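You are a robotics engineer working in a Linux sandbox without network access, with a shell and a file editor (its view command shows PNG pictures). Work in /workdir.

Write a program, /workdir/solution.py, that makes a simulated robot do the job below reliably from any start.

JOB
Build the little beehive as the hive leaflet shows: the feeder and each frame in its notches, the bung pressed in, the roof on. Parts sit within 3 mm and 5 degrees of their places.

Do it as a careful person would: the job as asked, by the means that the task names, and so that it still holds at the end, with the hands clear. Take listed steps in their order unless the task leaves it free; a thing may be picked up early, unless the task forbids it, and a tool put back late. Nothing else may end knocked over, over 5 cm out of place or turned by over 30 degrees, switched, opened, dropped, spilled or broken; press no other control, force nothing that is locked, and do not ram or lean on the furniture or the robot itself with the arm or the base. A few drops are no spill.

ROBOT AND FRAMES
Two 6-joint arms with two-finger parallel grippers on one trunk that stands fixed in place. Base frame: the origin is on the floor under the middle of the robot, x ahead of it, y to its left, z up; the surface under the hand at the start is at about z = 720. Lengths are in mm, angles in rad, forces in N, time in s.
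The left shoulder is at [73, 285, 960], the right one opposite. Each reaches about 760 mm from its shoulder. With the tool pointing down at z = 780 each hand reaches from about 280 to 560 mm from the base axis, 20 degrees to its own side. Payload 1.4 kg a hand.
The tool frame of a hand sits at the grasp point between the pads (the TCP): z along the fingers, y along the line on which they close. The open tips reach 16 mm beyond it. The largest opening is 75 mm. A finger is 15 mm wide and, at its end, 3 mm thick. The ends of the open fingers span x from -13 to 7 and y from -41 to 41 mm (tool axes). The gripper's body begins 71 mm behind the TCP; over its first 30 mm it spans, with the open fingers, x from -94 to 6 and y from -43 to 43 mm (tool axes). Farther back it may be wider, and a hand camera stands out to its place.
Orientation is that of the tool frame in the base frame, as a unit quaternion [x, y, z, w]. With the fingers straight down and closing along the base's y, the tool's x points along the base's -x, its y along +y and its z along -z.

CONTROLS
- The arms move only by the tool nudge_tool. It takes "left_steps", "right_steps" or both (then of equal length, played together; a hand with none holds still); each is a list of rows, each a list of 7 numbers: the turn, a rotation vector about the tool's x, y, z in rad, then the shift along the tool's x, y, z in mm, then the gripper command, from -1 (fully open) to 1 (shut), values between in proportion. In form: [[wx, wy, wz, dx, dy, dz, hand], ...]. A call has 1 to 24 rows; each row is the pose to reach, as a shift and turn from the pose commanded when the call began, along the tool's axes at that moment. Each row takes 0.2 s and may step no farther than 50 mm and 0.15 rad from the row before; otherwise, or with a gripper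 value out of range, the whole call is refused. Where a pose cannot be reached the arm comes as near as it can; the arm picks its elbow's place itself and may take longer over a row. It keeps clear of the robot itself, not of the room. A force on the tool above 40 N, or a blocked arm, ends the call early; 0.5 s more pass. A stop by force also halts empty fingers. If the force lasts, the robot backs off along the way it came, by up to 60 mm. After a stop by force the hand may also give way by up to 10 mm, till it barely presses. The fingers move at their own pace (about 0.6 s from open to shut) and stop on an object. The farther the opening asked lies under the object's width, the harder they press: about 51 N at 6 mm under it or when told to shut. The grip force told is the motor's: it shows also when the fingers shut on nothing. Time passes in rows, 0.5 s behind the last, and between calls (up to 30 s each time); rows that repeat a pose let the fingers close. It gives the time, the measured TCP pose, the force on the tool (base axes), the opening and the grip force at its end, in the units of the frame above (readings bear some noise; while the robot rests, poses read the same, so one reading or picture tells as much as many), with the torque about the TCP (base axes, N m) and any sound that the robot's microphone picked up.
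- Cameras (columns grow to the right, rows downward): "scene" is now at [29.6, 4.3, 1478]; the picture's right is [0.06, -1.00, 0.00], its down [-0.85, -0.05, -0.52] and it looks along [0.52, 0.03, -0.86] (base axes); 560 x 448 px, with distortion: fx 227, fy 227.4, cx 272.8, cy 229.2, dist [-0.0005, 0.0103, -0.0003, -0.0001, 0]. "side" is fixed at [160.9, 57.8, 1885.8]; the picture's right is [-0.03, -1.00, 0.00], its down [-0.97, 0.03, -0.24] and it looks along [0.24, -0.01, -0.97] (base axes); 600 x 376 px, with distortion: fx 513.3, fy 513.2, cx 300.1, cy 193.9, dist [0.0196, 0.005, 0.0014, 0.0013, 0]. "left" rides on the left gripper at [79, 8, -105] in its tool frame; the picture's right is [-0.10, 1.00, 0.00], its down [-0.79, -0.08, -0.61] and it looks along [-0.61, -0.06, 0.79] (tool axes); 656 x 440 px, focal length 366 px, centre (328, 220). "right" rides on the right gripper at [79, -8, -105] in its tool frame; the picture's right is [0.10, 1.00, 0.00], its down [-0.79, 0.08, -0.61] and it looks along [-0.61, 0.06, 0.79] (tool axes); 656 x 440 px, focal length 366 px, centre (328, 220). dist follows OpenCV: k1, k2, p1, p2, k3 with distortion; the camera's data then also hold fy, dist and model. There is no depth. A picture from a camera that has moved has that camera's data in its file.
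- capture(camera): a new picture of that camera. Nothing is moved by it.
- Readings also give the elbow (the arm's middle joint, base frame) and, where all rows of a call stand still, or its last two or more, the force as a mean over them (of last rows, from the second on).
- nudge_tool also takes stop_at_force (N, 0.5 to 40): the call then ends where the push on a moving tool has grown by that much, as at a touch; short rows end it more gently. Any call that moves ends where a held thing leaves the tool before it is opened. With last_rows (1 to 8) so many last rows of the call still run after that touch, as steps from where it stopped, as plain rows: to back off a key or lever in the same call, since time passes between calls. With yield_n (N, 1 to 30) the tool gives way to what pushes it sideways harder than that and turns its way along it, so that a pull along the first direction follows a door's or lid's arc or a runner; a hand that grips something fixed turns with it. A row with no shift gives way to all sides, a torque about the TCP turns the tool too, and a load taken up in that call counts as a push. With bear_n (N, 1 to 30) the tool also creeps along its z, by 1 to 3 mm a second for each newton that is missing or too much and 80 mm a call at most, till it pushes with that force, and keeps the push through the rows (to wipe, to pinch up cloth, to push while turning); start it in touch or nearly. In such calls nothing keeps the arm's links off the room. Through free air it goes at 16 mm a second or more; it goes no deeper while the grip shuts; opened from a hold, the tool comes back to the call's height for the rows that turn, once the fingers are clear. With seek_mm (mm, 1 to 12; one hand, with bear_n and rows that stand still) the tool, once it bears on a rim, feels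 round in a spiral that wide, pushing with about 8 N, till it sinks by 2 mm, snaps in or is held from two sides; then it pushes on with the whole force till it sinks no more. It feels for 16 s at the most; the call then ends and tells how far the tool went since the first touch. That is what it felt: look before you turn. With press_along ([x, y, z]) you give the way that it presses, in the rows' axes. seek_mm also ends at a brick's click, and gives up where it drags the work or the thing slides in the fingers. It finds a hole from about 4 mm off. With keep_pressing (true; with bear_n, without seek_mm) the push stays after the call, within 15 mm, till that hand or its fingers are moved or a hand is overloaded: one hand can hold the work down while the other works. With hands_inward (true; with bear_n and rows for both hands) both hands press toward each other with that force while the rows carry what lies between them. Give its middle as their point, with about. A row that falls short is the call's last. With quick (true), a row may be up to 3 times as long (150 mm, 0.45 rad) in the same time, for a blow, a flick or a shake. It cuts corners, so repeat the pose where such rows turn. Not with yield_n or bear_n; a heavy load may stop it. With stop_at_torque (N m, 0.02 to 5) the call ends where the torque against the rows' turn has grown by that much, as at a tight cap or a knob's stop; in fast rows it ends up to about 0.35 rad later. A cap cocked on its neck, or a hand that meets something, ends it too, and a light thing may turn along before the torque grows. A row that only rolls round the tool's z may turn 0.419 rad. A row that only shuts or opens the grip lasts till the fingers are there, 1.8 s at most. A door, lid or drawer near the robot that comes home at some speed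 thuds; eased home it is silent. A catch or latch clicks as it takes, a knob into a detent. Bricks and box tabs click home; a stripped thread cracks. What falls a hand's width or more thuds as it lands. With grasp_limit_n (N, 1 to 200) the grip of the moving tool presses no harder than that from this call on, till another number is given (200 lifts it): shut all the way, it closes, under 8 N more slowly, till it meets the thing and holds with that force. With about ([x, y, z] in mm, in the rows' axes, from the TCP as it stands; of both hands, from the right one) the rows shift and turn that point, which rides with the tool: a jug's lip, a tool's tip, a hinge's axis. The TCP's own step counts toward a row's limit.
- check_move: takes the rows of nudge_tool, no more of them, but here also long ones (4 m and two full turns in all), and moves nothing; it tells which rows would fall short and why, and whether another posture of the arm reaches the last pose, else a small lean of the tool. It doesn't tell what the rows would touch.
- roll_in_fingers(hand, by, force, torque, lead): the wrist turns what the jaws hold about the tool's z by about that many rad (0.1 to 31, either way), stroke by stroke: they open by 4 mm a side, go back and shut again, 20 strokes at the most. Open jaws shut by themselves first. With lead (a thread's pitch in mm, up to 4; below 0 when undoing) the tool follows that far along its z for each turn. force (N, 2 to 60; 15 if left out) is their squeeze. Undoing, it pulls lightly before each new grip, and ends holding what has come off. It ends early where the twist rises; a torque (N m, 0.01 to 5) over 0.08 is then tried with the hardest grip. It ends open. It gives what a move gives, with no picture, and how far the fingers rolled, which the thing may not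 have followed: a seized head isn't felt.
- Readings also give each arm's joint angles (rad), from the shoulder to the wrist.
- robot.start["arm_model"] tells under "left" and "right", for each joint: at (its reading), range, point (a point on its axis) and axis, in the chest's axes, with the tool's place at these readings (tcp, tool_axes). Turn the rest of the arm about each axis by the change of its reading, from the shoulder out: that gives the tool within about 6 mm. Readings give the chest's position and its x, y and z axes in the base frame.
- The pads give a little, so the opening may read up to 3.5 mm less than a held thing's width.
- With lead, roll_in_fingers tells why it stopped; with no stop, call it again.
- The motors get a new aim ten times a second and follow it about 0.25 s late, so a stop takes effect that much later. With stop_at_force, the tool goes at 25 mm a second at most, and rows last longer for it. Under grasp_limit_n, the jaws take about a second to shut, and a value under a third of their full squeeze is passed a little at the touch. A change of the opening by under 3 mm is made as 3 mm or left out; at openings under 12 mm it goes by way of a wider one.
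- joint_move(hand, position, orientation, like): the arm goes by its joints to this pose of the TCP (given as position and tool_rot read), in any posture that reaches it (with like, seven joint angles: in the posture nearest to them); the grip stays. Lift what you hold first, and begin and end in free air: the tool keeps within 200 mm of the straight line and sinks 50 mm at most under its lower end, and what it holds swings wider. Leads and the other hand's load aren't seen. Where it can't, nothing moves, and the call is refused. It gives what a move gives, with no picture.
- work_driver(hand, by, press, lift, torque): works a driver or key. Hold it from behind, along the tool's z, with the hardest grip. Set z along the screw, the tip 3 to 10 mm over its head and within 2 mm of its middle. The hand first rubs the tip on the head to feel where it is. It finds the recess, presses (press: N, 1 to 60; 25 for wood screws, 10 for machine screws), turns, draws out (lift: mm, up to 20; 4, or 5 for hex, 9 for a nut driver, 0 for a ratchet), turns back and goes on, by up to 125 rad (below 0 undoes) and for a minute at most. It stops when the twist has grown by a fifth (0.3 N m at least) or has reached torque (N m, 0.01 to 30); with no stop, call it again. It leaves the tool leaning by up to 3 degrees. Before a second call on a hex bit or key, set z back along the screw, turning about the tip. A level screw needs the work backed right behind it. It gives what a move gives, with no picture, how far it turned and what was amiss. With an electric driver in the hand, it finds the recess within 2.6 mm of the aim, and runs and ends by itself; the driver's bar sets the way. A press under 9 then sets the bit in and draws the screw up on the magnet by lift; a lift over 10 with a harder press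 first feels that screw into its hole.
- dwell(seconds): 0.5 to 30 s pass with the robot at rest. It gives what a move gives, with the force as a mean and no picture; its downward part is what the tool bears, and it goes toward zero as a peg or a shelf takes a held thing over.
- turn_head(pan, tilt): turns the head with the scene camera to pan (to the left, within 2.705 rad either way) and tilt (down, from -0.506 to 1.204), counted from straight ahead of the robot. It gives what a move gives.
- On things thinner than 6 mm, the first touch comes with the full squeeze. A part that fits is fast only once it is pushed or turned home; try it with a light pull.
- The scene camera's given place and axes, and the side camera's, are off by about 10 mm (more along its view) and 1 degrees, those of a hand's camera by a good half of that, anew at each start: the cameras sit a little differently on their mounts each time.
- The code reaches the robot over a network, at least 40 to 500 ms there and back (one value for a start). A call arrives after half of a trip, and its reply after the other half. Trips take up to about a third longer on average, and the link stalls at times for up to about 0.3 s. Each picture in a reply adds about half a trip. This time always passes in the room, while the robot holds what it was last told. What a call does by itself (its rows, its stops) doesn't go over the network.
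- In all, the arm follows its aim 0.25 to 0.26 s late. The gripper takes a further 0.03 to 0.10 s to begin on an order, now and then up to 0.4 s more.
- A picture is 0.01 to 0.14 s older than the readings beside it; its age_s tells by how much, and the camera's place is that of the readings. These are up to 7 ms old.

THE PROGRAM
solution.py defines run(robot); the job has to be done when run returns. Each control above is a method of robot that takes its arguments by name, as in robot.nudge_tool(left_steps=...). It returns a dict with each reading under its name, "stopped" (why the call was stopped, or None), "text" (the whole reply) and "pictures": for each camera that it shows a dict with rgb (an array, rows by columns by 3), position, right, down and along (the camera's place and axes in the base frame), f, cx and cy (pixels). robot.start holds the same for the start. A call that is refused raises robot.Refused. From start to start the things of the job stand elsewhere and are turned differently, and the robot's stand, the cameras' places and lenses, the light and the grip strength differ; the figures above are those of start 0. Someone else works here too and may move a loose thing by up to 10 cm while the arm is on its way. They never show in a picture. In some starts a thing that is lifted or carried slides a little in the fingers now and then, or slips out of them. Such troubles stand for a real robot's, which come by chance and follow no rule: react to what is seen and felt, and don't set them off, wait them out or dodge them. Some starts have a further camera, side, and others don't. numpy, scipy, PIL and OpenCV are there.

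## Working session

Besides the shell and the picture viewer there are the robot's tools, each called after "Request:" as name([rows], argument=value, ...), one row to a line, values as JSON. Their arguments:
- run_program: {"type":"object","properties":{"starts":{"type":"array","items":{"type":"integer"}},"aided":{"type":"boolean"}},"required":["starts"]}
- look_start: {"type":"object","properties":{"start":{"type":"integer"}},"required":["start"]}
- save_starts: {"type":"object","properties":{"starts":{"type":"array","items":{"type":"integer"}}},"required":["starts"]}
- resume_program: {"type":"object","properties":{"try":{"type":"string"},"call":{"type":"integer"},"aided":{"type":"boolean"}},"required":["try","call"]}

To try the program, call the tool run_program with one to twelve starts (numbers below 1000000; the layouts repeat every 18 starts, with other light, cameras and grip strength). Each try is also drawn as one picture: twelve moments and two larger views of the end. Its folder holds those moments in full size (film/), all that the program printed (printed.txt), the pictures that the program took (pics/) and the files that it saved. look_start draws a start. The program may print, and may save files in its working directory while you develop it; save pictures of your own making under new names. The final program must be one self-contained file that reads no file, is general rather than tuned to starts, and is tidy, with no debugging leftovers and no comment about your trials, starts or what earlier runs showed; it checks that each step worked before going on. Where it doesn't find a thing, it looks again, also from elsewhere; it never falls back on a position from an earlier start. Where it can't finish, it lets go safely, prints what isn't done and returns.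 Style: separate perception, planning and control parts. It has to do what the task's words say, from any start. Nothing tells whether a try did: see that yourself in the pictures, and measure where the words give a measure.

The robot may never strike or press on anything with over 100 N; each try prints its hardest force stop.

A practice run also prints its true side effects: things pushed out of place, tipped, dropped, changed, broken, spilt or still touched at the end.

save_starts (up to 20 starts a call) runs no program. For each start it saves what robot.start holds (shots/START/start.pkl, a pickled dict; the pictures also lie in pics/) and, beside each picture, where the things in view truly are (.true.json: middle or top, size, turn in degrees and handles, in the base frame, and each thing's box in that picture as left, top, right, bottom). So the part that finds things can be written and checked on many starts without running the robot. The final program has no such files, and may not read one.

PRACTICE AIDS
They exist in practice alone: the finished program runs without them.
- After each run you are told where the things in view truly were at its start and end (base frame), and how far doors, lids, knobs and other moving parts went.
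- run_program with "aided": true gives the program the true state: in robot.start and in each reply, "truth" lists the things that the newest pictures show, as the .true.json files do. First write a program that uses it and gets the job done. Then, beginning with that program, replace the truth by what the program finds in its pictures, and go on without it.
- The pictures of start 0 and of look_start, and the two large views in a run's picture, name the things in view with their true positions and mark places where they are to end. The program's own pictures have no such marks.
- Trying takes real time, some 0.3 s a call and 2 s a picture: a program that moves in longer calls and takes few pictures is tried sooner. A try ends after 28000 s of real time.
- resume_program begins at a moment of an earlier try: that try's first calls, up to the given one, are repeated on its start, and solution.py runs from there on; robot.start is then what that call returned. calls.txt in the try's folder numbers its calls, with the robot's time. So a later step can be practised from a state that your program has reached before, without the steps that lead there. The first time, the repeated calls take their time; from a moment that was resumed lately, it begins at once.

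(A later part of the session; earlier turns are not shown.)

```bash
cd /workdir; cat src/a_geometry.py src/b_arm.py src/c_parts.py
```

```text
import collections
import functools
import itertools

import cv2
import numpy as np
from scipy.sparse.csgraph import dijkstra
from scipy.spatial import ConvexHull
from scipy.spatial.transform import Rotation

# ======================================================================================
# Geometry: poses are 4 x 4 matrices in mm, bodies are unions of convex solids
# ======================================================================================

UP = np.array([0.0, 0.0, 1.0])


def pose(position=(0, 0, 0), rotation=None):
    T = np.eye(4)
    T[:3, 3] = position
    if rotation is not None:
        T[:3, :3] = rotation
    return T


def turn(axis, degrees):
    return pose(rotation=Rotation.from_euler(axis, degrees, degrees=True).as_matrix())


def shift(x=0.0, y=0.0, z=0.0):
    return pose((x, y, z))


def inverse(T):
    out = np.zeros_like(T)
    out[..., :3, :3] = np.swapaxes(T[..., :3, :3], -1, -2)
    out[..., :3, 3] = -np.einsum("...ji,...j->...i", T[..., :3, :3], T[..., :3, 3])
    out[..., 3, 3] = 1
    return out


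def apply(T, points):
    return points @ np.swapaxes(T[..., :3, :3], -1, -2) + (T[:3, 3] if T.ndim == 2 else T[..., None, :3, 3])


def from_twist(v):
    """Pose from a shift (mm) and a rotation vector (rad)."""
    return pose(v[:3], cv2.Rodrigues(np.array(v[3:6], float))[0])


def to_twist(T):
    return np.r_[T[:3, 3], Rotation.from_matrix(T[:3, :3]).as_rotvec()]


def skew(v):
    return np.array([[0, -v[2], v[1]], [v[2], 0, -v[0]], [-v[1], v[0], 0]])


def adjoint(T):
    """Maps a small twist in T's own axes to the axes that T is given in."""
    R = T[:3, :3]
    return np.block([[R, skew(T[:3, 3]) @ R], [np.zeros((3, 3)), R]])


def unit(v):
    return v / (np.linalg.norm(v, axis=-1, keepdims=True) + 1e-12)


def yaw_of(T):
    return np.degrees(np.arctan2(T[1, 0] - T[0, 1], T[0, 0] + T[1, 1]))


def tilt_of(T):
    return np.degrees(np.arccos(np.clip(T[2, 2], -1, 1)))


def gap(A, B):
    """Distance (mm) and angle (degrees) between two poses."""
    v = to_twist(inverse(A) @ B)
    return np.linalg.norm(v[:3]), np.degrees(np.linalg.norm(v[3:]))


def blend(A, B, share):
    return A @ from_twist(to_twist(inverse(A) @ B) * share)


class Solid:
    """A convex solid. Its material tells which flush joints show as edges."""

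    def __init__(self, corners, material="wood", smooth=False):
        hull = ConvexHull(np.array(corners, float))
        self.corners = hull.points[hull.vertices]
        self.material, self.smooth = material, smooth
        _, first = np.unique(hull.equations.round(4) + 0.0, axis=0, return_index=True)
        self.planes = hull.equations[first]
        self.edges = []
        for a, (face, others) in enumerate(zip(hull.simplices, hull.neighbors)):
            for k, b in enumerate(others):
                normals = hull.equations[[a, b], :3]
                if a < b and normals[0] @ normals[1] < 0.9999:
                    self.edges.append((*hull.points[np.delete(face, k)], *normals))

    def depth(self, points):
        """Below zero inside; outside it is a lower bound of the distance."""
        return (points @ self.planes[:, :3].T + self.planes[:, 3]).max(-1)


def block(x, y, z, material="wood"):
    return Solid(list(itertools.product(x, y, z)), material)


def loft(*levels, material="wood"):
    """Hull of rectangles, each given as (x range, y range, z)."""
    return Solid([(a, b, z) for x, y, z in levels for a in x for b in y], material)


def lathe(*levels, material="wood", centre=(0, 0), sides=24):
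    """Hull of circles, each given as (radius, z)."""
    angles = np.arange(sides) * 2 * np.pi / sides
    ring = np.c_[np.cos(angles), np.sin(angles)]
    return Solid([(*(centre + r * c), z) for r, z in levels for c in ring], material, smooth=True)


def moved(solids, T):
    return [Solid(apply(T, s.corners), s.material, s.smooth) for s in solids]


def span(a, b, side=1):
    return sorted((a * side, b * side))


class Body:
    """A union of convex solids, with points sampled along its visible edges."""

    def __init__(self, solids, spacing=4.0, lines=()):
        self.solids, self.spacing = solids, spacing
        self.corners = np.vstack([s.corners for s in solids])
        self.low, self.high = self.corners.min(0), self.corners.max(0)
        self.middle = (self.low + self.high) / 2
        self.radius = np.linalg.norm(self.high - self.middle)
        most = max(len(s.planes) for s in solids)
        self.planes = np.stack([np.resize(s.planes, (most, 4)) for s in solids], 1)
        bounds = np.array([(s.corners.min(0), s.corners.max(0)) for s in solids])
        self.box_middles, self.box_halves = bounds.mean(1), (bounds[:, 1] - bounds[:, 0]) / 2
        self.lines = lines
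        if spacing:
            self._sample_edges(spacing, lines)

    def _sample_edges(self, spacing, lines):
        rows = []
        edges = [(*e, s.smooth) for s in self.solids for e in s.edges] + [(*l, False) for l in lines]
        for number, (a, b, n1, n2, smooth) in enumerate(edges):
            a, b = np.array(a, float), np.array(b, float)
            length = np.linalg.norm(b - a)
            count = max(1, round(length / spacing))
            outline_only = smooth and np.dot(n1, n2) > 0.9
            if length > 1.5:
                for t in (np.arange(count) + 0.5) / count:
                    rows.append([*(a + t * (b - a)), *unit(b - a), *n1, *n2, outline_only, number,
                                 number >= len(edges) - len(lines)])
        rows = np.array(rows, float)
        rows = rows[np.sort(np.unique(rows[:, :3].round(1), axis=0, return_index=True)[1])]
        points, along, n1 = rows[:, :3], rows[:, 3:6], rows[:, 6:9]
        angles = (np.arange(24) + 0.5) * np.pi / 12
        ring = points[:, None] + 0.2 * (np.cos(angles)[:, None] * n1[:, None]
                                        + np.sin(angles)[:, None] * np.cross(along, n1)[:, None])
        inside = np.array([s.depth(ring) < 0 for s in self.solids])
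        filled = inside.any(0).sum(1)
        materials = sum(inside[[s.material == m for s in self.solids]].any((0, 2)).astype(int)
                        for m in {s.material for s in self.solids})
        keep = (filled < 24) & ((filled != 12) | (materials > 1) | (rows[:, 12] > 0)) | (rows[:, 14] > 0)
        rows = rows[keep]
        self.points, self.along = rows[:, :3], rows[:, 3:6]
        self.normals = rows[:, 6:12].reshape(-1, 2, 3)
        self.outline_only, self.edge = rows[:, 12] > 0, rows[:, 13].astype(int)

    def keep_edges(self, keep):
        for name in ("points", "along", "normals", "outline_only", "edge"):
            setattr(self, name, getattr(self, name)[keep])

    def distance(self, points, limit):
        """Distance of points from the solids' bounding boxes (below zero inside), no more than limit."""
        out = np.array(np.broadcast_to(limit, len(points)), float)
        near = np.flatnonzero((np.abs(points - self.middle) - (self.high - self.middle)).max(1) < out)
        over = np.abs(points[near, None] - self.box_middles) - self.box_halves
        outside = np.sqrt((np.maximum(over, 0) ** 2).sum(2)) + np.minimum(over.max(2), 0)
        out[near] = np.minimum(out[near], outside.min(1))
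        return out

    def hides(self, points, eye, grow=-0.05, start=0.4):
        """Which of the points the body hides from the eye (all in the body's axes)."""
        rays = eye - points
        length = np.linalg.norm(rays, axis=1)
        rays = rays / length[:, None]
        hidden = np.zeros(len(points), bool)
        with np.errstate(divide="ignore", invalid="ignore"):
            t = (np.array([self.low - grow, self.high + grow])[:, None] - points) / rays
        near = np.maximum(t.min(0).max(1), start) < np.minimum(t.max(0).min(1), length)
        height = self.planes[..., :3] @ points[near].T + self.planes[..., 3:] - grow
        rate = self.planes[..., :3] @ rays[near].T
        t = -height / np.where(np.abs(rate) < 1e-9, 1e-9, rate)
        enter = np.where(rate <= -1e-9, t, start).max(0)
        leave = np.where(rate > -1e-9, t, np.inf).min(0)
        hidden[near] = (np.maximum(enter, start) < np.minimum(leave, length[near])).any(0)
        return hidden

    def visible(self, eye):
        """Indices of the edge points seen from the eye, given in the body's axes."""
        facing = np.einsum("nkj,nj->nk", self.normals, eye - self.points) > 0
        index = np.flatnonzero(~self.outline_only | (facing[:, 0] != facing[:, 1]))
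        return index[~self.hides(self.points[index], eye)]
# ======================================================================================
# The robot: kinematics and shape
# ======================================================================================

SIDE = {"left": 1, "right": -1}
OTHER = {"left": "right", "right": "left"}
DOWN = pose(rotation=np.diag([-1.0, 1.0, -1.0]))
OPEN_WIDTH = 75.0
JOINT_LOW = np.array([-1.9, -1.536, 0.44, -1.536, -1.42, -2.059])
JOINT_HIGH = np.array([1.9, 2.059, 3.054, 1.536, 1.42, 2.059])
JOINT_AXES = (2, 1, 1, 1, 0, 2)
UPPER_ARM, FOREARM, WRIST = 264.0, np.array([-60.0, 0.0, 245.0]), 74.0
STRAIGHT_ELBOW = np.arctan2(-FOREARM[0], FOREARM[2])
TCP_OFFSET, FINGERTIP = np.array([44.0, 0.0, 166.3]), np.array([0.0, 0.0, 15.8])
STIFFNESS = np.array([80.0, 80.0, 80.0, 10.0, 10.0, 10.0])  # N m per rad
FRICTION = np.radians([0.15, 0.3, 0.15, 0.2, 0.2, 0.2])  # how far each joint trails its command
CAMERA_MOUNT = {"left": from_twist(np.r_[79.1, 7.6, -105.0, np.radians([-28.43, -31.35, 91.74])]),
                "right": from_twist(np.r_[79.0, -8.0, -104.3, np.radians([-30.58, -27.72, 81.09])])}


def shoulder(hand):
    return shift(60, 300 * SIDE[hand], 960)


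def hinge(axis, angle):
    T = np.zeros(np.shape(angle) + (4, 4))
    i, j = (axis + 1) % 3, (axis + 2) % 3
    T[..., axis, axis] = T[..., 3, 3] = 1
    T[..., i, i] = T[..., j, j] = np.cos(angle)
    T[..., j, i] = np.sin(angle)
    T[..., i, j] = -np.sin(angle)
    return T


LINK_STEPS = (pose(), shift(x=20), shift(z=UPPER_ARM), pose(FOREARM) @ turn("y", 180), shift(z=-WRIST), pose())


def link_poses(base, q):
    """Poses of the six links and of the tool, for any number of postures."""
    poses = [base]
    for k, (step, axis) in enumerate(zip(LINK_STEPS, JOINT_AXES)):
        poses.append(poses[-1] @ step @ hinge(axis, q[..., k]))
    return np.stack(poses[1:] + [poses[-1] @ DOWN @ pose(TCP_OFFSET)], -3)


def joint_angles(base, tool):
    """Elbow-up postures for tool poses; a pose out of reach gets a straight elbow, which is out of range."""
    wrist = inverse(base) @ tool @ pose(-TCP_OFFSET) @ DOWN
    x, y, z = (wrist[..., k, 3] for k in range(3))
    heading = np.arctan2(y, x)
    M = hinge(2, -heading) @ wrist
    pitch = np.arctan2(M[..., 0, 2], M[..., 2, 2])
    out, up = np.hypot(x, y) - 20 + WRIST * np.sin(pitch), z + WRIST * np.cos(pitch)
    reach, forearm = np.hypot(out, up), np.linalg.norm(FOREARM)
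    bend = np.arccos(np.clip((reach ** 2 - UPPER_ARM ** 2 - forearm ** 2) / (2 * UPPER_ARM * forearm), -1, 1))
    lean = np.arctan2(out, up) - np.arctan2(forearm * np.sin(bend), UPPER_ARM + forearm * np.cos(bend))
    elbow = bend + STRAIGHT_ELBOW
    return np.stack([heading, lean, elbow, pitch - lean - elbow + np.pi, np.arcsin(np.clip(-M[..., 1, 2], -1, 1)),
                     np.arctan2(M[..., 1, 0], M[..., 1, 1])], -1)


def joint_margin(q):
    """How far (rad) postures stay from the joints' limits; for the elbow, 100 mm of spare reach count as 1."""
    spare_reach = 0.645 * ((q[..., 2] - STRAIGHT_ELBOW) ** 2 - (JOINT_LOW[2] - STRAIGHT_ELBOW) ** 2)
    return np.minimum(np.minimum(q - JOINT_LOW, JOINT_HIGH - q).min(-1), spare_reach)


def within_limits(q):
    """The nearest posture that the joints allow; where the elbow has to bend, the hand keeps its direction."""
    return np.clip(q + max(JOINT_LOW[2] - q[2], 0) * np.array([0, -0.49, 1, -0.51, 0, 0]), JOINT_LOW, JOINT_HIGH)


def gravity_torques(poses, load=0.0, load_at=FINGERTIP):
    """Torques (N m) that the weight of the links and of a load (kg, in tool axes) puts on the joints."""
    links = np.array([1, 2, 3, 4, 6, 6])
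    centres = np.array([(0, 0, 132), FOREARM / 2, (0, 0, -37), (0, 0, 0), (-35, 0, -100), load_at], float)
    weights = 9.81e-3 * np.array([1.3, 1.0, 0.45, 0.4, 0.6, load]) * (links >= np.arange(6)[:, None])
    levers = weights @ apply(poses[links], centres[:, None])[:, 0] - weights.sum(1)[:, None] * poses[:6, :3, 3]
    axes = poses[np.arange(6), :3, JOINT_AXES]
    return levers[:, 0] * axes[:, 1] - levers[:, 1] * axes[:, 0]


def sag(q, *load):
    """How far (rad) the joints give way to a load; the motors themselves bear the links."""
    links = link_poses(pose(), q)
    return (gravity_torques(links, *load) - gravity_torques(links)) / STIFFNESS


# A finger's sections from tip to root (z, back and front in x, thickness): as it looks, and the room it needs.
FINGER = np.array([(15.8, -5.4, 5.3, 2.74), (3.2, -16.9, 5.9, 4.47), (-13, -27.6, 6.7, 6.7), (-53.8, -54.7, 8.4, 21.9)])
FINGER_ROOM = np.array([(15.8, -5.4, 5.3, 2.7), (11, -9.8, 5.5, 3.4), (6, -14.3, 5.8, 4.1), (1, -19, 6, 5),
                        (-5, -24.7, 6.3, 6.2), (-13, -32, 6.7, 8), (-21, -39.5, 7, 10.5), (-29, -47.5, 7.4, 13.2),
                        (-37, -57, 7.7, 16), (-45, -70, 8, 19), (-54, -85, 8.4, 22)])
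# Rounded bars of the arm: link (6 is the tool), the two ends, radius.
ARM_BARS = ((1, (0, 0, 150), (0, 0, 264), 46), (2, (0, 0, 0), (-60, 0, 60), 46), (2, (-60, 0, 60), (-60, 0, 245), 42),
            (3, (0, 0, 0), (0, 0, -74), 42), (3, (0, 0, -74), (70, 0, -74), 36),
            (6, (-44, 0, -115), (-44, 0, -190), 33), (6, (-83, 0, -100), (-83, 0, -105), 17),
            (6, (-16, 0, -128), (75, 0, -128), 11), (6, (85, -8, -122), (85, 8, -122), 19))


def finger_solids(width, sections):
    return [loft(*[((back, front), span(width / 2, width / 2 + thick, side), z) for z, back, front, thick in pair])
            for side in (1, -1) for pair in zip(sections, sections[1:])]


@functools.lru_cache(maxsize=None)
def finger_outline(width):
    """The fingers as their own camera sees them."""
    body = Body(finger_solids(width, FINGER), 1.5)
    x, y, z = body.points.T
    joint = np.isclose(z[:, None], FINGER[1:, 0]).any(1)
    body.keep_edges((z > -50) & ~joint & ~((np.abs(y) < width / 2 + 0.01) & (x > 3) & (z < 15.7)))
    body.outline_only[:] = True
    return body


@functools.lru_cache(maxsize=None)
def gripper_body(width):
    roots = [block((-98, 8), span(width / 2, width / 2 + 23, side), (-70, -54)) for side in (1, -1)]
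    return Body(finger_solids(width, FINGER_ROOM) + roots + [block((-98, 8), (-43, 43), (-95, -62))], 0)


LINK_BODIES = [(link, Body([block(*np.c_[np.minimum(a, b) - 0.9 * r, np.maximum(a, b) + 0.9 * r])], 0))
               for link, a, b, r in ARM_BARS]


@functools.lru_cache(maxsize=None)
def arm_balls(width):
    """Balls that fill an arm: rows of link, centre and radius."""
    balls = [(link, *centre, r) for link, a, b, r in ARM_BARS
             for centre in np.linspace(a, b, 2 + int(np.linalg.norm(np.subtract(a, b)) / r))]
    balls += [(6, x, y, -80, 17) for x in np.linspace(-85, -5, 5) for y in (-30, 0, 30)]
    for side in (1, -1):
        balls += [(6, x, side * (width / 2 + 11), -64, 13) for x in np.linspace(-88, -2, 7)]
        for z, back, front, thick in FINGER_ROOM:
            balls += [(6, x, side * (width / 2 + y), z, 0) for y in np.linspace(0, thick, 2 + int(thick / 8))
                      for x in np.linspace(back, front, 2 + int((front - back) / 9)) if y in (0, thick) or x in (back, front)]
    return np.array(balls)
# ======================================================================================
# The parts: shapes, ways to grip them, ways they can lie. Axes: x away from the robot,
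# y along the hive to the left, z up, as the part sits in the finished hive.
# ======================================================================================

TABLE, BOARD = 720.0, 730.0
NOTCHES = 85.0 - 34 * np.arange(6)
DECK, LEDGE, BOX_HEIGHT, RACK_LEDGE = 30.0, 92.0, 105.0, 76.0
CROWN_THICKNESS, CROWN_HEIGHT, HOLE = 8.0, 26.0, (0.0, -82.0)
PLUG_LENGTH, ROOF_DEPTH = 7.0, 36.0
X, Y = np.array([1.0, 0.0, 0.0]), np.array([0.0, 1.0, 0.0])
BOTH = (1, -1)
HALF_TURN = (pose(), turn("z", 180))


class Grasp:
    """A tool pose in the part's axes, with the part's width there, the opening to come with, and how far
    before it the fingers may first meet the part. Fingers that come askew turn the part as they shut.
    Canted fingers bear on its edges only, which serves to set it down elsewhere but not to fit it."""

    def __init__(self, T, width, opening, cost, depth=20.0, askew=0, cant=0):
        self.T, self.width, self.opening, self.cost, self.depth, self.cant = T, width, opening, cost, depth, cant
        self.askew, self.coming = askew, turn("z", askew) @ T

    def turned(self, degrees):
        return Grasp(self.T, self.width, OPEN_WIDTH, self.cost, self.depth + 10, degrees) if degrees else self


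def pinches(tip, across, down, width, pitches, shifts=(0,), room=8.0, cost=0.0, shift_cost=0.02, depth=20.0):
    """Grasps that close along `across`, with the fingertips as far `down` as the point `tip`."""
    grasps = []
    for sign, pitch, offset in itertools.product(BOTH, pitches, shifts):
        upright = pose(tip, np.c_[np.cross(sign * across, down), sign * across, down])
        s, c = np.sin(np.radians(pitch)), np.cos(np.radians(pitch))
        lowest = max(z * c + x * s for z, back, front, _ in FINGER[:2] for x in (back, front))
        T = upright @ shift(offset + 8 * s, 0, -lowest) @ turn("y", -pitch)
        grasps.append(Grasp(T, width, min(OPEN_WIDTH, width + 2 * room),
                            cost + (pitch / 60) ** 2 + shift_cost * abs(offset), min(depth / c, 45.0)))
    return grasps


class Part:
    """A part's shape and what can be done with it. In the `alike` poses it is the same, in the `lookalikes` it only
    seems so. It may lie askew by `wobble` degrees. The `hooks` are spots on either side of its handle."""

    def __init__(self, solids, mass=0.0, grasps=(), rests=(pose(),), alike=(pose(),), spacing=4.0, lines=(),
                 wobble=3.0, lookalikes=(), hooks=()):
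        self.body = Body(solids, spacing, lines)
        self.mass, self.grasps, self.alike, self.wobble = mass, list(grasps), alike, wobble
        self.lookalikes, self.hooks = lookalikes, np.array(hooks)
        self.rests = [shift(z=-apply(T, self.body.corners)[:, 2].min()) @ T for T in rests]
        skin, self.patches = [], []
        for solid, middle, half in zip(solids, self.body.box_middles, self.body.box_halves):
            grid = np.array(list(itertools.product(*[np.linspace(-1, 1, 2 + int(h / 10)) for h in half])))
            skin.append(middle + half * grid[np.abs(grid).max(1) == 1])
            for axis, side, a, b in itertools.product(range(3), BOTH, (-0.6, 0, 0.6), (-0.5, 0.5)):
                if solid.material in COLOURS and np.prod(half) / half[axis] > 100:
                    point = middle + half * np.roll([side, a, b], axis) + 0.2 * side * np.eye(3)[axis]
                    self.patches.append((point, solid.material))
        skin = np.vstack(skin)
        self.skin = skin[np.unique((skin / 7).round(), axis=0, return_index=True)[1]]


COLOURS = ("paint", "metal", "comb")


def tooth(x, y, z, material):
    """One of the bevelled teeth between two notches."""
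    return loft((x, (y - 7.25, y + 7.25), z), (x, (y - 7.25, y + 7.25), z + 4.8), (x, (y - 4.4, y + 4.4), z + 9.1),
                material=material)


def make_floor():
    def rim(x, y, top_x, top_y):
        return loft((x, y, DECK), (x, y, 33.6), (top_x, top_y, 38))

    long = (-123.1, 123.1)
    solids = [block((-77.6, 77.6), (-130.5, 130.5), (20.5, DECK)), rim((67.5, 77.5), long, (70.2, 77.5), long),
              block((-115.7, -77.7), (-59.6, 59.6), (18.8, 28.5), "landing")]
    for s in BOTH:
        solids += [rim((-77.5, 77.5), span(123.1, 133, s), (-77.5, 77.5), span(125.8, 133, s)),
                   rim((-77.5, -67.5), span(49.9, 123.1, s), (-77.5, -70.2), span(49.9, 123.1, s)),
                   block((-76.9, 76.9), span(83.6, 113.5, s), (0, 20.5))]
    return Part(solids, wobble=0.1, lookalikes=HALF_TURN[1:])


def make_box():
    inner, top = (-108.3, 108.3), BOX_HEIGHT
    solids = [block((52.6, 66.5), inner, (0, LEDGE), "paint"), block((-66.5, -52.6), inner, (12, LEDGE), "paint"),
              block((-66.8, -66.5), (-96, -66), (46.5, 76.5), "paper")]
    grasps = []
    for s in BOTH:
        post, plate = span(34.2, 43.2, s), span(27.2, 43.2, s)
        solids += [block((-66.5, 66.5), span(108.3, 122, s), (0, top), "paint"),
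                   block(span(60.6, 66.5, s), inner, (LEDGE, top), "paint"),
                   block((-66.5, -52.6), span(25, 108.3, s), (0, 12), "paint"),
                   loft(((-72, -66.5), post, 0), ((-72, -66.5), post, 40), ((-72, -66.5), span(35.7, 41.7, s), 44.6),
                        material="tin"),
                   loft(((-74.5, -72), plate, 0), ((-74.5, -72), plate, 39), ((-74.5, -73.5), plate, 44.7),
                        material="tin")]
        solids += [tooth(span(52.6, 60.6, s), 34 * k, LEDGE, "tin") for k in range(-3, 4)]
        grasps += pinches((59.55 * s, 0, 60), X, -UP, 13.9, range(-24, 49, 12), (0, -15, 15), room=14,
                          shift_cost=0.04, depth=45)
        grasps += pinches((0, 115.15 * s, 60), Y, -UP, 13.7, range(0, 49, 12), room=14, cost=2.0, depth=45)
    return Part(solids, 0.35, grasps, lookalikes=HALF_TURN[1:])


def top_bar_grasps(body_width):
    """The grasps that frames and feeder share: by the bar, by the body, and by the ends of the bar."""
    grasps = pinches((0, 0, -9), Y, -UP, 18, range(-10, 71, 10), (0, 20, -20, 34, -34), room=4.5)
    grasps += pinches((0, 0, -48), Y, UP, body_width, (0, 30), cost=0.5)
    for s in BOTH:
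        grasps += pinches((26 * s, 0, -42), Y, -s * X, body_width, (-30, 0, 30), cost=0.5)
    return grasps


def frame_solids():
    return [block((-59.3, 59.3), (-9, 9), (0, 10.3), "bar"), block((-41.4, 41.4), (-7.9, 7.9), (-70.3, -63.2)),
            block((-41.4, 41.4), (-6, 6), (-63.2, 0), "comb"),
            *[block(span(41.4, 47.4, s), (-7.9, 7.9), (-70.3, 0)) for s in BOTH]]


def make_frame():
    grasps = top_bar_grasps(15.8)
    for s, end in itertools.product(BOTH, BOTH):
        grasps += pinches((56.5 * end, -5 * s, 5.15), UP, -s * Y, 10.3, (0,), room=6, cost=1.5)
    return Part(frame_solids(), 0.04, grasps, (pose(), turn("x", 90)), HALF_TURN, 3.0)


def make_feeder():
    solids = [block((-59.3, 59.3), (-9.1, 9.1), (0, 10.3)), block((-46.6, 46.6), (-11.6, 11.6), (-70.3, -15.5), "paint"),
              *[block(span(42, 45, s), (-7.7, 7.7), (-15.5, 0), "paint") for s in BOTH]]
    grasps = top_bar_grasps(23.2)
    for s in BOTH:
        grasps += pinches((0, -7 * s, 5.15), UP, -s * Y, 10.3, (-15, 0, 15, 30), (0, 15, -15), room=5, cost=0.7)
    for cant in (-22, -12, 12, 22):
        grasps += [Grasp(shift(z=5.15) @ turn("x", cant) @ grasp.T, 19.5, 31, 2 + grasp.cost + abs(cant) / 20, cant=abs(cant))
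                   for grasp in pinches((0, 0, -12.5), Y, -UP, 18, (-10, 10, 30, 50), (0, 30, -30))]
    label = [((40 * s, -9.1, 10.3), (40 * s, 9.1, 10.3), UP, UP) for s in BOTH]
    part = Part(solids, 0.05, grasps, (pose(), turn("x", 90)), HALF_TURN, 3.0, label)
    part.patches += [(np.array([x, 0, 10.5]), "paint") for x in np.linspace(-32, 32, 8)]
    return part


def rack_solids():
    solids = [block((-68, 227), (-197.5, 106.5), (-10, 0), "board"), block((-66, 9), (-156.7, -150.9), (0, 21)),
              block((-66, 9), (-167.9, -162.1), (0, 21))]
    for s in BOTH:
        x = span(52.2, 62.5, s)
        solids += [block(x, (-106.5, 106.5), (65.7, RACK_LEDGE), "rail")]
        solids += [tooth(x, y, RACK_LEDGE, "wood") for y in (-101.5, -68, -34, 0, 34, 68, 101.5)]
        solids += [block(span(53.4, 62, s), span(98.6, 107, t), (0, 65.7)) for t in BOTH]
    return solids


def make_full_rack():
    solids = rack_solids()[1:]
    for y in NOTCHES[:5]:
        solids += moved(frame_solids(), shift(0, y, RACK_LEDGE))
    return Part(solids, wobble=0.2, lookalikes=[shift(0, 34) @ turn("z", 180)])


def make_slide():
    plate = (0, 4.1)
    solids = [loft((plate, (-30.8, 30.8), 0), (plate, (-33, 33), 2.2), (plate, (-33, 33), 75.7), material="metal"),
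              block((-19, 0), (-8.6, 8.6), (57.3, 75.3))]
    slots = [((0, y + 2.1 * s, 5), (0, y + 2.1 * s, 12), -X, -X) for y in 7.6 * (np.arange(6) - 2.5) for s in BOTH]
    grasps = pinches((-2.5, 0, 66), Y, X, 18, range(-60, 61, 15), room=9) + pinches((-5, 0, 67), Y, X, 18, (-65,), room=9)
    grasps += pinches((-2.5, 0, 66), UP, X, 18, (-30, 0, 30), room=9, cost=0.5)
    for z, deep, cost in ((12, 1.5, 3.0), (20, 4, 1.0), (28, 6, 0.3), (38, 6, 0.0), (50, 6, 0.2), (62, 6, 0.5), (70, 6, 1.0)):
        grasps += pinches((-deep, 0, z), Y, -X, 66, range(-45, 61, 15), cost=cost)
    rests = (turn("y", -71), turn("y", -90), turn("y", 90))
    turned = [shift(2, 0, 38) @ T @ shift(-2, 0, -38) for T in (turn("x", 180), turn("y", 180), turn("z", 180))]
    return Part(solids, 0.06, grasps, rests, spacing=2.0, lines=slots, wobble=9.0, lookalikes=turned)


def make_crown():
    t = CROWN_THICKNESS
    solids = [block((-66.2, 66.2), (-122, 122), (0, t), "ply"),
              *[block((-65.7, 65.7), (y - 6.7, y + 6.7), (t, 25.3)) for y in (-115, 0, 115)]]
    angles = np.linspace(0, 2 * np.pi, 25)
    ring = np.c_[HOLE[0] + 13 * np.cos(angles), HOLE[1] + 13 * np.sin(angles), np.full(25, t)]
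    grasps = pinches((0, 0, t + 2.5), Y, -UP, 13.4, range(-30, 71, 10), (0, 15, -15, 30, -30, 45, -45), room=12,
                     shift_cost=0.04)
    return Part(solids, 0.15, grasps, lines=[(a, b, UP, UP) for a, b in zip(ring, ring[1:])], lookalikes=HALF_TURN[1:])


def make_bung():
    solids = [lathe((16.2, PLUG_LENGTH), (16.2, 22), (14.7, 23.5)), lathe((10.3, 0), (11.8, 1.5), (11.8, PLUG_LENGTH))]
    turns = [turn("z", a) for a in range(0, 360, 15)]
    pitches = (-36, -27, -15, 0, 20, 35, 45, 55)
    grasps = [grasp for T in turns[:12] for grasp in pinches((0, 0, 10.5), T[:3, 1], -UP, 31.5, pitches, room=6)]
    return Part(solids, 0.005, grasps, alike=turns, spacing=2.0)


def make_roof():
    solids = [block((-76.7, 76.7), (-132.5, 132.5), (36.8, 46), "metal"), block((-75.2, 75.2), (-131, 131), (0, 36.8)),
              block((-7.6, 7.6), (-38.5, 38.5), (46, 66.5))]
    grasps = pinches((0, 0, 48), X, -UP, 15.6, range(-35, 86, 10), (0, 12, -12, 24, -24, 34, -34), room=12,
                     shift_cost=0.08)
    for s in BOTH:
        grasps += pinches((-69.7 * s, 0, 23), UP, s * X, 46, (-30, -15, 0, 15, 30, 45), (0, 20, -20), cost=3.0, depth=14)
    return Part(solids, 0.3, grasps, alike=HALF_TURN, hooks=[(38.0 * s, 0, 46) for s in BOTH])


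PARTS = {"floor": make_floor(), "box": make_box(), "slide": make_slide(), "feeder": make_feeder(),
         "frame": make_frame(), "crown": make_crown(), "bung": make_bung(), "roof": make_roof(),
         "rack": Part(rack_solids()), "stock": make_full_rack()}
FRAMES = [f"frame {k}" for k in range(1, 6)]


def part_of(name):
    return PARTS[name.split()[0]]


class Seat:
    """A part's place on its base, and its way there as offsets from that place: first where it waits, then where
    it is lined up to within the play, then the steps by which it feels its way in. A deep part first passes the
    lead-in. It counts as seated when it is seen within so far beside its place, no higher than SEATED and turned
    no more than given; a tight fit stands proud till it is pressed, and a loose one has nothing to guide it.
    The other hand's camera looks at the height `watched`."""

    def __init__(self, base, place, way, play, lead_in=(), watched=0.0, within=4.0, proud=0.0, turned=4.0, loose=False):
        self.base, self.place, self.play, self.watched = base, place, play, watched
        self.proud, self.loose = proud, loose
        self.lead_in, (self.hover, self.entry, *self.steps) = lead_in, way
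        self.limits = np.array([within, SEATED + proud, turned])


def heights(*values):
    return [shift(z=value) for value in values]


SEATED = 2.6
ALONG_THE_WALL = [shift(-16, 0, 60), shift(-5, 0, 52), *[shift(0.7, 0, z) @ turn("y", -1.5) for z in (50, 37)],
                  *heights(18, -2)]
# A top bar's far end is dipped into its notch and pushed against the wall; then the near end has room.
FAR_END_FIRST = [shift(x, 0, z) @ turn("y", tilt) for x, z, tilt in
                 ((0, 98, 0), (-2, 19, 2), (-2, 10.5, 2), (4.5, 10, 3.5), (4.5, 3, 1), (1, -2, 0))]

# The steps of the leaflet, in their order.
SEATS = {"box": Seat("floor", shift(z=DECK), heights(30, 13, -1), 1.3),
         "slide": Seat("box", shift(x=-71.2), ALONG_THE_WALL, 1.5, watched=50),
         **{name: Seat("box", shift(0, y, LEDGE), FAR_END_FIRST, 1.2, heights(58), within=8.0)
            for name, y in zip(["feeder", *FRAMES], np.roll(NOTCHES, 1))},
         "crown": Seat("box", shift(z=BOX_HEIGHT), heights(22, 4, -1.5), 1.0, within=2.0, loose=True),
         "bung": Seat("crown", shift(*HOLE, CROWN_THICKNESS - PLUG_LENGTH), heights(34, 11, 0), 1.0,
                      proud=1.5, turned=360.0),
         "roof": Seat("box", shift(z=BOX_HEIGHT + CROWN_HEIGHT - ROOF_DEPTH), heights(58, 41, 28, 14, 3, -2), 1.3)}
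```

```bash
cd /workdir; cat src/d_match.py src/e_world.py
```

```text
# ======================================================================================
# Perception I: fitting a body's edges to one picture
# ======================================================================================

BINS = 12
HOP = 1.5  # pixels by which a search for a better fit spreads
BLUR = 0.85  # width (pixels) that the edges of every picture are brought to


def evenly_sharp(rgb):
    """The picture, sharpened or softened to the usual blur. Its own blur shows in how much its edges mind more."""
    image = rgb.astype(np.float32)
    grey = np.log(image.mean(2) + 25)
    fine, coarse = (np.hypot(*np.gradient(g)) for g in (grey, cv2.GaussianBlur(grey, (0, 0), 1.5)))
    edges = (coarse > np.percentile(coarse, 98)) & (coarse > 0.9 * cv2.dilate(coarse, np.ones((3, 3))))
    ratio = np.median(fine[edges] / coarse[edges]) if edges.any() else 2.0
    excess = min(1.5 ** 2 / max(ratio ** 2 - 1, 0.1) - BLUR ** 2, 1.0)
    if excess < 0:
        return cv2.GaussianBlur(image, (0, 0), np.sqrt(-excess) + 0.05)
    return np.maximum(image + excess / 1.1 ** 2 * (image - cv2.GaussianBlur(image, (0, 0), 1.1)), 0)


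class Picture:
    """A camera picture, its lens, and maps of the nearest edge of each direction."""

    def __init__(self, data):
        self.rgb = data["rgb"]
        self.size = np.array(self.rgb.shape[1::-1])
        self.f = float(data["f"])
        self.centre = np.array([data["cx"], data["cy"]]) - 0.5
        self.lens = np.zeros(4)
        axes = np.array([data["right"], data["down"], data["along"]]).T
        self.told_pose = pose(data["position"], Rotation.from_matrix(axes).as_matrix())
        self.log = np.log(evenly_sharp(self.rgb) + 25)
        self._maps = None

    def project(self, points):
        """Pixels of points; the lens's errors are its scale, its centre and its radial bend."""
        ray = points[..., :2] / np.maximum(points[..., 2:], 1.0)
        spread = np.minimum(ray[..., :1] ** 2 + ray[..., 1:] ** 2, 2.0)
        return ray * (self.f * (1 + self.lens[0] + self.lens[3] * spread)) + (self.centre + self.lens[1:3])

    def inside(self, pixels, border=3):
        return ((pixels > border) & (pixels < self.size - 1 - border)).all(-1)

    def index(self, pixels):
        column = np.clip(pixels[..., 0] + 0.5, 0, self.size[0] - 1).astype(np.int32)
        return np.clip(pixels[..., 1] + 0.5, 0, self.size[1] - 1).astype(np.int32), column

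    @property
    def maps(self):
        """Per direction and pixel: the way (x, y) to the nearest edge, and its strength."""
        if self._maps is None:
            y, x = np.mgrid[-5:6, -5:6]
            normals = [(np.cos(a), np.sin(a)) for a in np.arange(BINS) * np.pi / BINS]
            slopes = []
            for nx, ny in normals:
                across, along = x * nx + y * ny, y * nx - x * ny
                kernel = across * np.exp(-across ** 2 / 1.1 - along ** 2 / 9.0)
                slope = cv2.filter2D(self.log, -1, (kernel / (kernel * across).sum()).astype(np.float32))
                slopes.append(np.sqrt(np.einsum("ijk,ijk->ij", slope, slope)))
            strongest = np.max(slopes, axis=0)
            self.faint = float(np.clip(2.0 * np.percentile(strongest[::4, ::4], 25), 0.02, 0.06))
            grid = np.dstack(np.meshgrid(*map(np.arange, self.size))).astype(np.float32)
            self._maps = np.zeros((BINS, *strongest.shape, 3), np.float16)
            for out, slope, (nx, ny) in zip(self._maps, slopes, normals):
                before, after = (cv2.warpAffine(slope, np.float32([[1, 0, s * nx], [0, 1, s * ny]]), tuple(self.size),
                                                borderMode=cv2.BORDER_REPLICATE) for s in (1, -1))
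                edge = (slope > before) & (slope >= after) & (slope > 0.88 * strongest) & (slope > 0.8 * self.faint)
                edge[0, 0] = True
                _, label = cv2.distanceTransformWithLabels((~edge).astype(np.uint8), cv2.DIST_L2, 5,
                                                           labelType=cv2.DIST_LABEL_PIXEL)
                a, b, c = before[edge], slope[edge], after[edge]
                offset = np.clip(0.5 * (a - c) / np.minimum(a - 2 * b + c, -1e-9), -0.5, 0.5)
                table = np.c_[grid[edge] + offset[:, None] * [nx, ny], b * b / (b * b + self.faint ** 2)]
                nearest = table.astype(np.float32)[label - 1]
                nearest[..., :2] -= grid
                out[:] = nearest
        return self._maps

    def nearest_edge(self, pixels, bins):
        rows, columns = self.index(pixels)
        found = self.maps[bins, rows, columns].astype(float)
        return found[..., :2] + np.stack([columns, rows], -1) - pixels, found[..., 2]

    def edge_offsets(self, pixels, normals, sigma):
        """Sub-pixel way along each normal to the edges near by, with a weight and a match score."""
        reach = np.ceil(3 * sigma + 1)
        steps = np.arange(-reach - 0.5, reach + 0.51, 0.5)
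        line = pixels[:, None] + steps[:, None] * normals[:, None]
        tangents = normals[:, None, ::-1] * [-1, 1]
        profile = sum(cv2.remap(self.log, (line + k * tangents).astype(np.float32), None, cv2.INTER_LINEAR,
                                borderMode=cv2.BORDER_REPLICATE) for k in range(-2, 3)) / 5
        slope = np.linalg.norm(profile[:, 2:] - profile[:, :-2], axis=2)
        a, b, c = slope[:, :-2], slope[:, 1:-1], slope[:, 2:]
        way = steps[2:-2] + np.clip(0.25 * (a - c) / np.minimum(a - 2 * b + c, -1e-9), -0.5, 0.5)
        weight = ((b > a) & (b >= c)) * b * b / (b * b + self.faint ** 2) * np.exp(-way ** 2 / (2 * sigma ** 2))
        total = weight.sum(1)
        return (weight * way).sum(1) / (total + 1e-9), total / (total + 0.25), weight.max(1)


def direction_bins(normals):
    return np.round(np.arctan2(normals[..., 1], normals[..., 0]) * BINS / np.pi).astype(int) % BINS


def unscreened(points, keep, screens):
    """Strikes from `keep` those points (given in the camera) that the screens hide."""
    for screen, S, grow in screens:
        back = inverse(S)
        if keep.any():
            keep[keep] = ~screen.hides(apply(back, points[keep]), back[:3, 3], grow, start=2.5)
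    return keep


class Outline:
    """The edge points of a body that a picture should show, about evenly spread over it."""

    def __init__(self, picture, body, T, screens=(), spacing=4.0):
        index = body.visible(inverse(T)[:3, 3])
        points = apply(T, body.points[index])
        pixels = picture.project(points)
        step = picture.project(points + body.along[index] @ T[:3, :3].T) - pixels
        length = np.linalg.norm(step, axis=1)
        keep = (points[:, 2] > 20) & picture.inside(pixels)
        keep &= (index * 0.618034) % 1 < length * body.spacing / spacing
        keep = unscreened(points, keep, screens)
        self.index = index[keep]
        self.points = body.points[self.index]
        self.pixels, self.lengths = pixels[keep], length[keep] * body.spacing
        self.normals = unit(step[keep])[:, ::-1] * [-1, 1]
        self.picture = picture

    def __len__(self):
        return len(self.index)

    def jacobian(self, T):
        """Pixels, and their motion along the normals per twist of the body and per error of the lens."""
        p, n, f = apply(T, self.points), self.normals, self.picture.f
        ray = p[:, :2] / p[:, 2:]
        outward = (n * ray).sum(1)
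        a = np.c_[n, -outward] * (f / p[:, 2:]) @ T[:3, :3]
        return self.picture.project(p), np.c_[a, np.cross(self.points, a),
                                              f * outward, n, f * outward * (ray ** 2).sum(1)]


class Match:
    """A fitted pose in the camera, what the picture alone tells of it, how well it fits, and (as a covariance)
    how far off other poses lie that fit about as well."""

    def __init__(self, T, information=None, pull=None, score=0.0, count=0, merit=-np.inf):
        self.T, self.information, self.pull = T, information, pull
        self.score, self.count, self.merit = score, count, merit
        self.rivalry = np.zeros((6, 6))


def scatter_fit(picture, outline, T, covariance):
    """Twists of T that fit best, found by running many starts to their nearest edges at once."""
    J = outline.jacobian(T)[1][:, :6]
    root = np.linalg.cholesky(covariance)
    spreads = np.linalg.svd(J @ root, compute_uv=False) / np.sqrt(len(J))
    starts = int(np.clip(40 * np.prod(np.maximum(spreads / 3, 1)), 60, 800))
    twists = np.random.default_rng(0).normal(size=(starts, 6)) @ root.T * 1.2
    twists[0] = 0
    prior, bins = np.linalg.inv(covariance), direction_bins(outline.normals)
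    pairs = (J[:, :, None] * J[:, None]).reshape(-1, 36)
    widest = np.clip(0.6 * np.linalg.norm(spreads), 1.5, 8)
    for step, sigma in enumerate(np.r_[widest, np.geomspace(widest, 1.3, 9), 1.1]):
        poses = np.tile(np.eye(4), (len(twists), 1, 1))
        poses[:, :3, :3], poses[:, :3, 3] = Rotation.from_rotvec(twists[:, 3:]).as_matrix(), twists[:, :3]
        pixels = picture.project(apply(T @ poses, outline.points))
        way, strength = picture.nearest_edge(pixels, bins)
        error = (way * outline.normals).sum(-1)
        weight = strength * np.exp(-(error ** 2 + 0.2 * (way ** 2).sum(-1)) / (2.4 * sigma ** 2))
        weight *= picture.inside(pixels, 0)
        merit = 0.3 * weight.sum(1) - 0.5 * np.einsum("ki,ij,kj->k", twists, prior, twists)
        noise = 8 * sigma
        H = (weight @ pairs).reshape(-1, 6, 6) / noise + prior
        twists = twists + 1.3 * np.linalg.solve(H, ((weight * error) @ J / noise - twists @ prior)[..., None])[..., 0]
        if step in (3, 5, 7):
            twists = twists[np.argsort(-merit)[:max(8, len(twists) // 2)]]
    best = []
    for twist in twists[np.argsort(-merit)]:
        if len(best) < 3 and all(np.sqrt(np.mean((J @ (twist - other)) ** 2)) > 1.0 for other in best):
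            best.append(twist)
    return best


def polish_fit(picture, body, T, expected, covariance, screens):
    """Sub-pixel fit from T on, held near the expected pose by its covariance."""
    prior = np.linalg.inv(covariance)
    for step, sigma in enumerate((2.0, 1.5, 1.2, 1.0, 1.0, 0.8, 0.8)):
        if step in (0, 3):
            outline = Outline(picture, body, T, screens)
            if len(outline) < 8:
                return Match(T)
        pixels, J = outline.jacobian(T)
        error, weight, score = picture.edge_offsets(pixels, outline.normals, sigma)
        hits = np.bincount(body.edge[outline.index], weight)[body.edge[outline.index]]
        weight = weight / (0.5 + 0.12 * hits)
        information, pull = J.T @ (J * weight[:, None]), J.T @ (weight * error)
        off = to_twist(inverse(expected) @ T)
        match = Match(T, information, pull, score.mean(), len(outline),
                      0.3 * (score - 0.3).sum() - 0.5 * off @ prior @ off)
        T = T @ from_twist(1.2 * np.linalg.solve(information[:6, :6] + prior, pull[:6] - prior @ off))
    return match


def fit_body(picture, body, T, covariance, screens=()):
    """Best fit of the body near the pose T (in the camera), whose twist has this covariance.

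    Close parallel edges make for false fits next to the true one, so the search hops on from the best so far."""
    fits, best, scatter = [], Match(T), covariance
    for _ in range(3):
        outline = Outline(picture, body, best.T, screens)
        if len(outline) > 300:
            outline = Outline(picture, body, best.T, screens, spacing=4.0 * len(outline) / 260)
        if len(outline) < 8:
            break
        J = outline.jacobian(best.T)[1][:, :6]
        if fits:
            scatter = np.linalg.inv(np.linalg.inv(covariance) / 2 + J.T @ J / len(J) / HOP ** 2)
        fits += [polish_fit(picture, body, best.T @ from_twist(twist), T, covariance, screens)
                 for twist in scatter_fit(picture, outline, best.T, scatter)
                 if not fits or np.sqrt(np.mean((J @ twist) ** 2)) > 0.7]
        before, best = best, max(fits, key=lambda match: match.merit)
        if not best.count or best.merit < before.merit + 0.5 or best.score > 0.87:
            break
    if best.count:
        odds = np.exp([(match.merit - best.merit) / (1.5 + 0.006 * best.count) for match in fits])
        twists = np.array([to_twist(inverse(best.T) @ match.T) for match in fits])
        best.rivalry = twists.T @ (twists * odds[:, None]) / odds.sum()
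    return best
# ======================================================================================
# Perception II: one Kalman filter over the arms' errors and the places of all parts
# ======================================================================================

SLOP = np.radians(0.12)
FLEX = np.array([0, 0.001, 0.001, 0.008, 0.018, 0.008])
STRAIN = np.diag(np.radians([0.2, 0.2, 0.2, 0.7, 1.0, 0.7]) ** 2)


def spread(mm, degrees):
    """Covariance of a twist; each of the two may be one number or three."""
    return np.diag(np.r_[np.broadcast_to(mm, 3), np.radians(np.broadcast_to(degrees, 3))] ** 2.0)


def doubt_about(centre, mm, degrees):
    """Covariance of a part that may have shifted, and turned about a point or pose given in its own axes."""
    A = adjoint(centre if centre.ndim == 2 else pose(centre))
    return A @ spread(mm, degrees) @ A.T


ARM_ERRORS = {"offset": np.diag(np.radians([1.5, 1.5, 2, 2, 2, 2]) ** 2),
              "flex": np.diag([0, 0.002, 0.002, 0.009, 0.009, 0.012]) ** 2,
              "slop": np.eye(6) * SLOP ** 2,
              "strain": np.zeros((6, 6)),
              "base": spread(7, 0.7),
              "mount": spread(4.5, 0.7),
              "lens": np.diag([0.003, 2.5, 2.5, 0.008]) ** 2}


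def chain(a, b):
    """Product of two poses, each with the Jacobian of its twist."""
    return a[0] @ b[0], adjoint(inverse(b[0])) @ a[1] + b[1]


def seen_from(a, b):
    return chain((inverse(a[0]), -adjoint(a[0]) @ a[1]), b)


class World:
    """What is believed of the arms and parts. A part's pose is kept in the axes of the hand or part that holds it."""

    def __init__(self):
        self.value, self.rows, self.P = {}, {}, np.zeros((0, 0))
        self.holder, self.reading, self.told, self.width = {}, {}, {}, {}
        self.load = {hand: (0.0, FINGERTIP) for hand in SIDE}
        self.surveyed, self.cramped = False, False
        for hand in SIDE:
            for key, covariance in ARM_ERRORS.items():
                usual = {"base": shoulder(hand), "mount": CAMERA_MOUNT[hand], "flex": FLEX}
                self._set((hand, key), usual.get(key, np.zeros(len(covariance))), covariance)

    def _set(self, key, value, covariance, J=None):
        """Gives a key a new value: a function of the state so far (J), plus fresh uncertainty."""
        size = len(covariance)
        J = np.zeros((size, len(self.P))) if J is None else J
        if key not in self.rows:
            self.rows[key] = slice(len(self.P), len(self.P) + size)
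            self.P, J = np.pad(self.P, (0, size)), np.pad(J, ((0, 0), (0, size)))
        rows, cross = self.rows[key], J @ self.P
        self.P[rows], self.P[:, rows] = cross, cross.T
        self.P[rows, rows] = cross @ J.T + covariance
        self.value[key] = value

    def _own(self, key):
        return self.value[key], np.eye(len(self.P))[self.rows[key]]

    # ---- the arms

    def read(self, hand, tool):
        """Takes in the tool pose that the motors tell."""
        q = joint_angles(shoulder(hand), tool)
        kept = np.exp(-np.sum((q - self.reading.get(hand, q)) ** 2) / 0.6 ** 2)
        slop, J = self._own((hand, "slop"))
        self._set((hand, "slop"), kept * slop, (1 - kept ** 2) * ARM_ERRORS["slop"], kept * J)
        self.reading[hand] = q

    def strain(self, hand, touching):
        """While a hand presses on something, its joints bend further by an unknown amount."""
        self._set((hand, "strain"), np.zeros(6), STRAIN * touching)

    def held(self, hand):
        return next((name for name, holder in self.holder.items() if holder == hand), None)

    def bear(self, hand, weight):
        """Notes how much weight (kg) bears on a hand: at the middle of its part, or else on its fingertips."""
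        name = self.held(hand)
        self.load[hand] = (weight, apply(self.value[name], part_of(name).body.middle) if name else FINGERTIP)

    def _torques(self, hand, q):
        return gravity_torques(link_poses(shoulder(hand), q), *self.load[hand])

    def bias(self, hand, q):
        """How far the true joint angles lie from those read."""
        return (self.value[hand, "offset"] + self.value[hand, "slop"] + self.value[hand, "strain"]
                + self.value[hand, "flex"] * self._torques(hand, q))

    def links(self, hand):
        return link_poses(self.value[hand, "base"], self.posture(hand))

    def tool(self, hand):
        base, J = self._own((hand, "base"))
        links = self.links(hand)
        back = inverse(links[-1])
        J = adjoint(back @ base) @ J
        turns = np.array([adjoint(back @ link)[:, 3 + axis] for link, axis in zip(links, JOINT_AXES)]).T
        for key in ("offset", "slop", "strain"):
            J[:, self.rows[hand, key]] = turns
        J[:, self.rows[hand, "flex"]] = turns * self._torques(hand, self.reading[hand])
        return links[-1], J

    def camera(self, hand):
        return chain(self.tool(hand), self._own((hand, "mount")))

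    def reading_for(self, hand, posture):
        """The joint angles that the motors will tell when the arm truly has this posture."""
        return posture - self.bias(hand, posture - self.value[hand, "offset"])

    # ---- the parts

    def frame(self, name):
        """Pose and Jacobian of a part, or of a hand's tool."""
        if name in SIDE:
            return self.tool(name)
        holder = self.holder[name]
        return chain(self.frame(holder), self._own(name)) if holder else self._own(name)

    def pose(self, name):
        if name in SIDE:
            return self.links(name)[-1]
        return self.pose(self.holder[name]) @ self.value[name] if self.holder[name] else self.value[name]

    def posture(self, hand):
        return self.reading[hand] + self.bias(hand, self.reading[hand])

    def put(self, name, T, covariance, on=None, holder=None):
        """Believes a part to have the pose T, in the room or relative to another frame."""
        place = (T, np.zeros((6, len(self.P))))
        place = chain(self.frame(on), place) if on else place
        place = seen_from(self.frame(holder), place) if holder else place
        self._set(name, place[0], covariance, place[1])
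        self.holder[name] = holder

    def hand_to(self, name, holder, covariance):
        self.put(name, pose(), covariance, on=name, holder=holder)

    def root(self, name):
        """The part at the bottom of the pile that this one belongs to."""
        holder = self.holder[name]
        return name if holder is None or holder in SIDE else self.root(holder)

    def pile(self, name):
        """A part and all that it carries."""
        return [name] + [above for other, holder in self.holder.items() if holder == name for above in self.pile(other)]

    def doubt(self, key, covariance):
        self.P[self.rows[key], self.rows[key]] += covariance

    def forget(self, name):
        self.holder.pop(name, None)

    def relative(self, a, b):
        """Pose of b in a, and its covariance."""
        T, J = seen_from(self.frame(a), self.frame(b))
        return T, J @ self.P @ J.T

    def sideways_doubt(self, a, b):
        """By how much (mm) the place of b on a may be wrong."""
        return np.sqrt(np.linalg.eigvalsh(self.relative(a, b)[1][:2, :2]).max())

    def in_camera(self, hand, name, doubts=()):
        """Pose of a part in a camera, and its covariance with some further doubts (keys with covariances)."""
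        T, J = seen_from(self.camera(hand), self.frame(name))
        more = sum(J[:, self.rows[key]] @ covariance @ J[:, self.rows[key]].T for key, covariance in doubts)
        return T, J @ self.P @ J.T + more + spread(0.2, 0.05)

    # ---- measurements

    def _update(self, measure, information, pull):
        """Iterated update; measure() gives the measurement's offset from the belief, and its Jacobian."""
        prior, step = dict(self.value), np.zeros(len(self.P))
        for _ in range(3):
            offset, H = measure()
            gain = self.P @ H.T @ np.linalg.inv(np.eye(len(H)) + information @ H @ self.P @ H.T)
            step = gain @ (pull + information @ (offset + H @ step))
            for key, value in prior.items():
                change = step[self.rows[key]]
                self.value[key] = value @ from_twist(change) if value.ndim == 2 else value + change
        self.P = self.P - gain @ information @ H @ self.P
        self.P = (self.P + self.P.T) / 2

    def take_match(self, hand, name, match, lens):
        """Learns from a fit in a picture; the worse it fits, the less it is trusted."""
        def measure():
            T, J = seen_from(self.camera(hand), self.frame(name))
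            now, lens_J = self._own((hand, "lens"))
            return np.r_[to_twist(inverse(T) @ match.T), lens - now], np.vstack([J, lens_J])

        noise = np.pad(spread(0.15, 0.05) + match.rivalry, (0, 4))
        soften = np.linalg.inv(np.eye(10) * np.exp(12 * max(0.85 - match.score, 0)) + match.information @ noise)
        self._update(measure, soften @ match.information, soften @ match.pull)

    def take_fact(self, a, b, T, covariance):
        """Learns that b has the pose T in a."""
        def measure():
            now, J = seen_from(self.frame(a), self.frame(b))
            return to_twist(inverse(now) @ T), J

        self._update(measure, np.linalg.inv(covariance), np.zeros(6))
```

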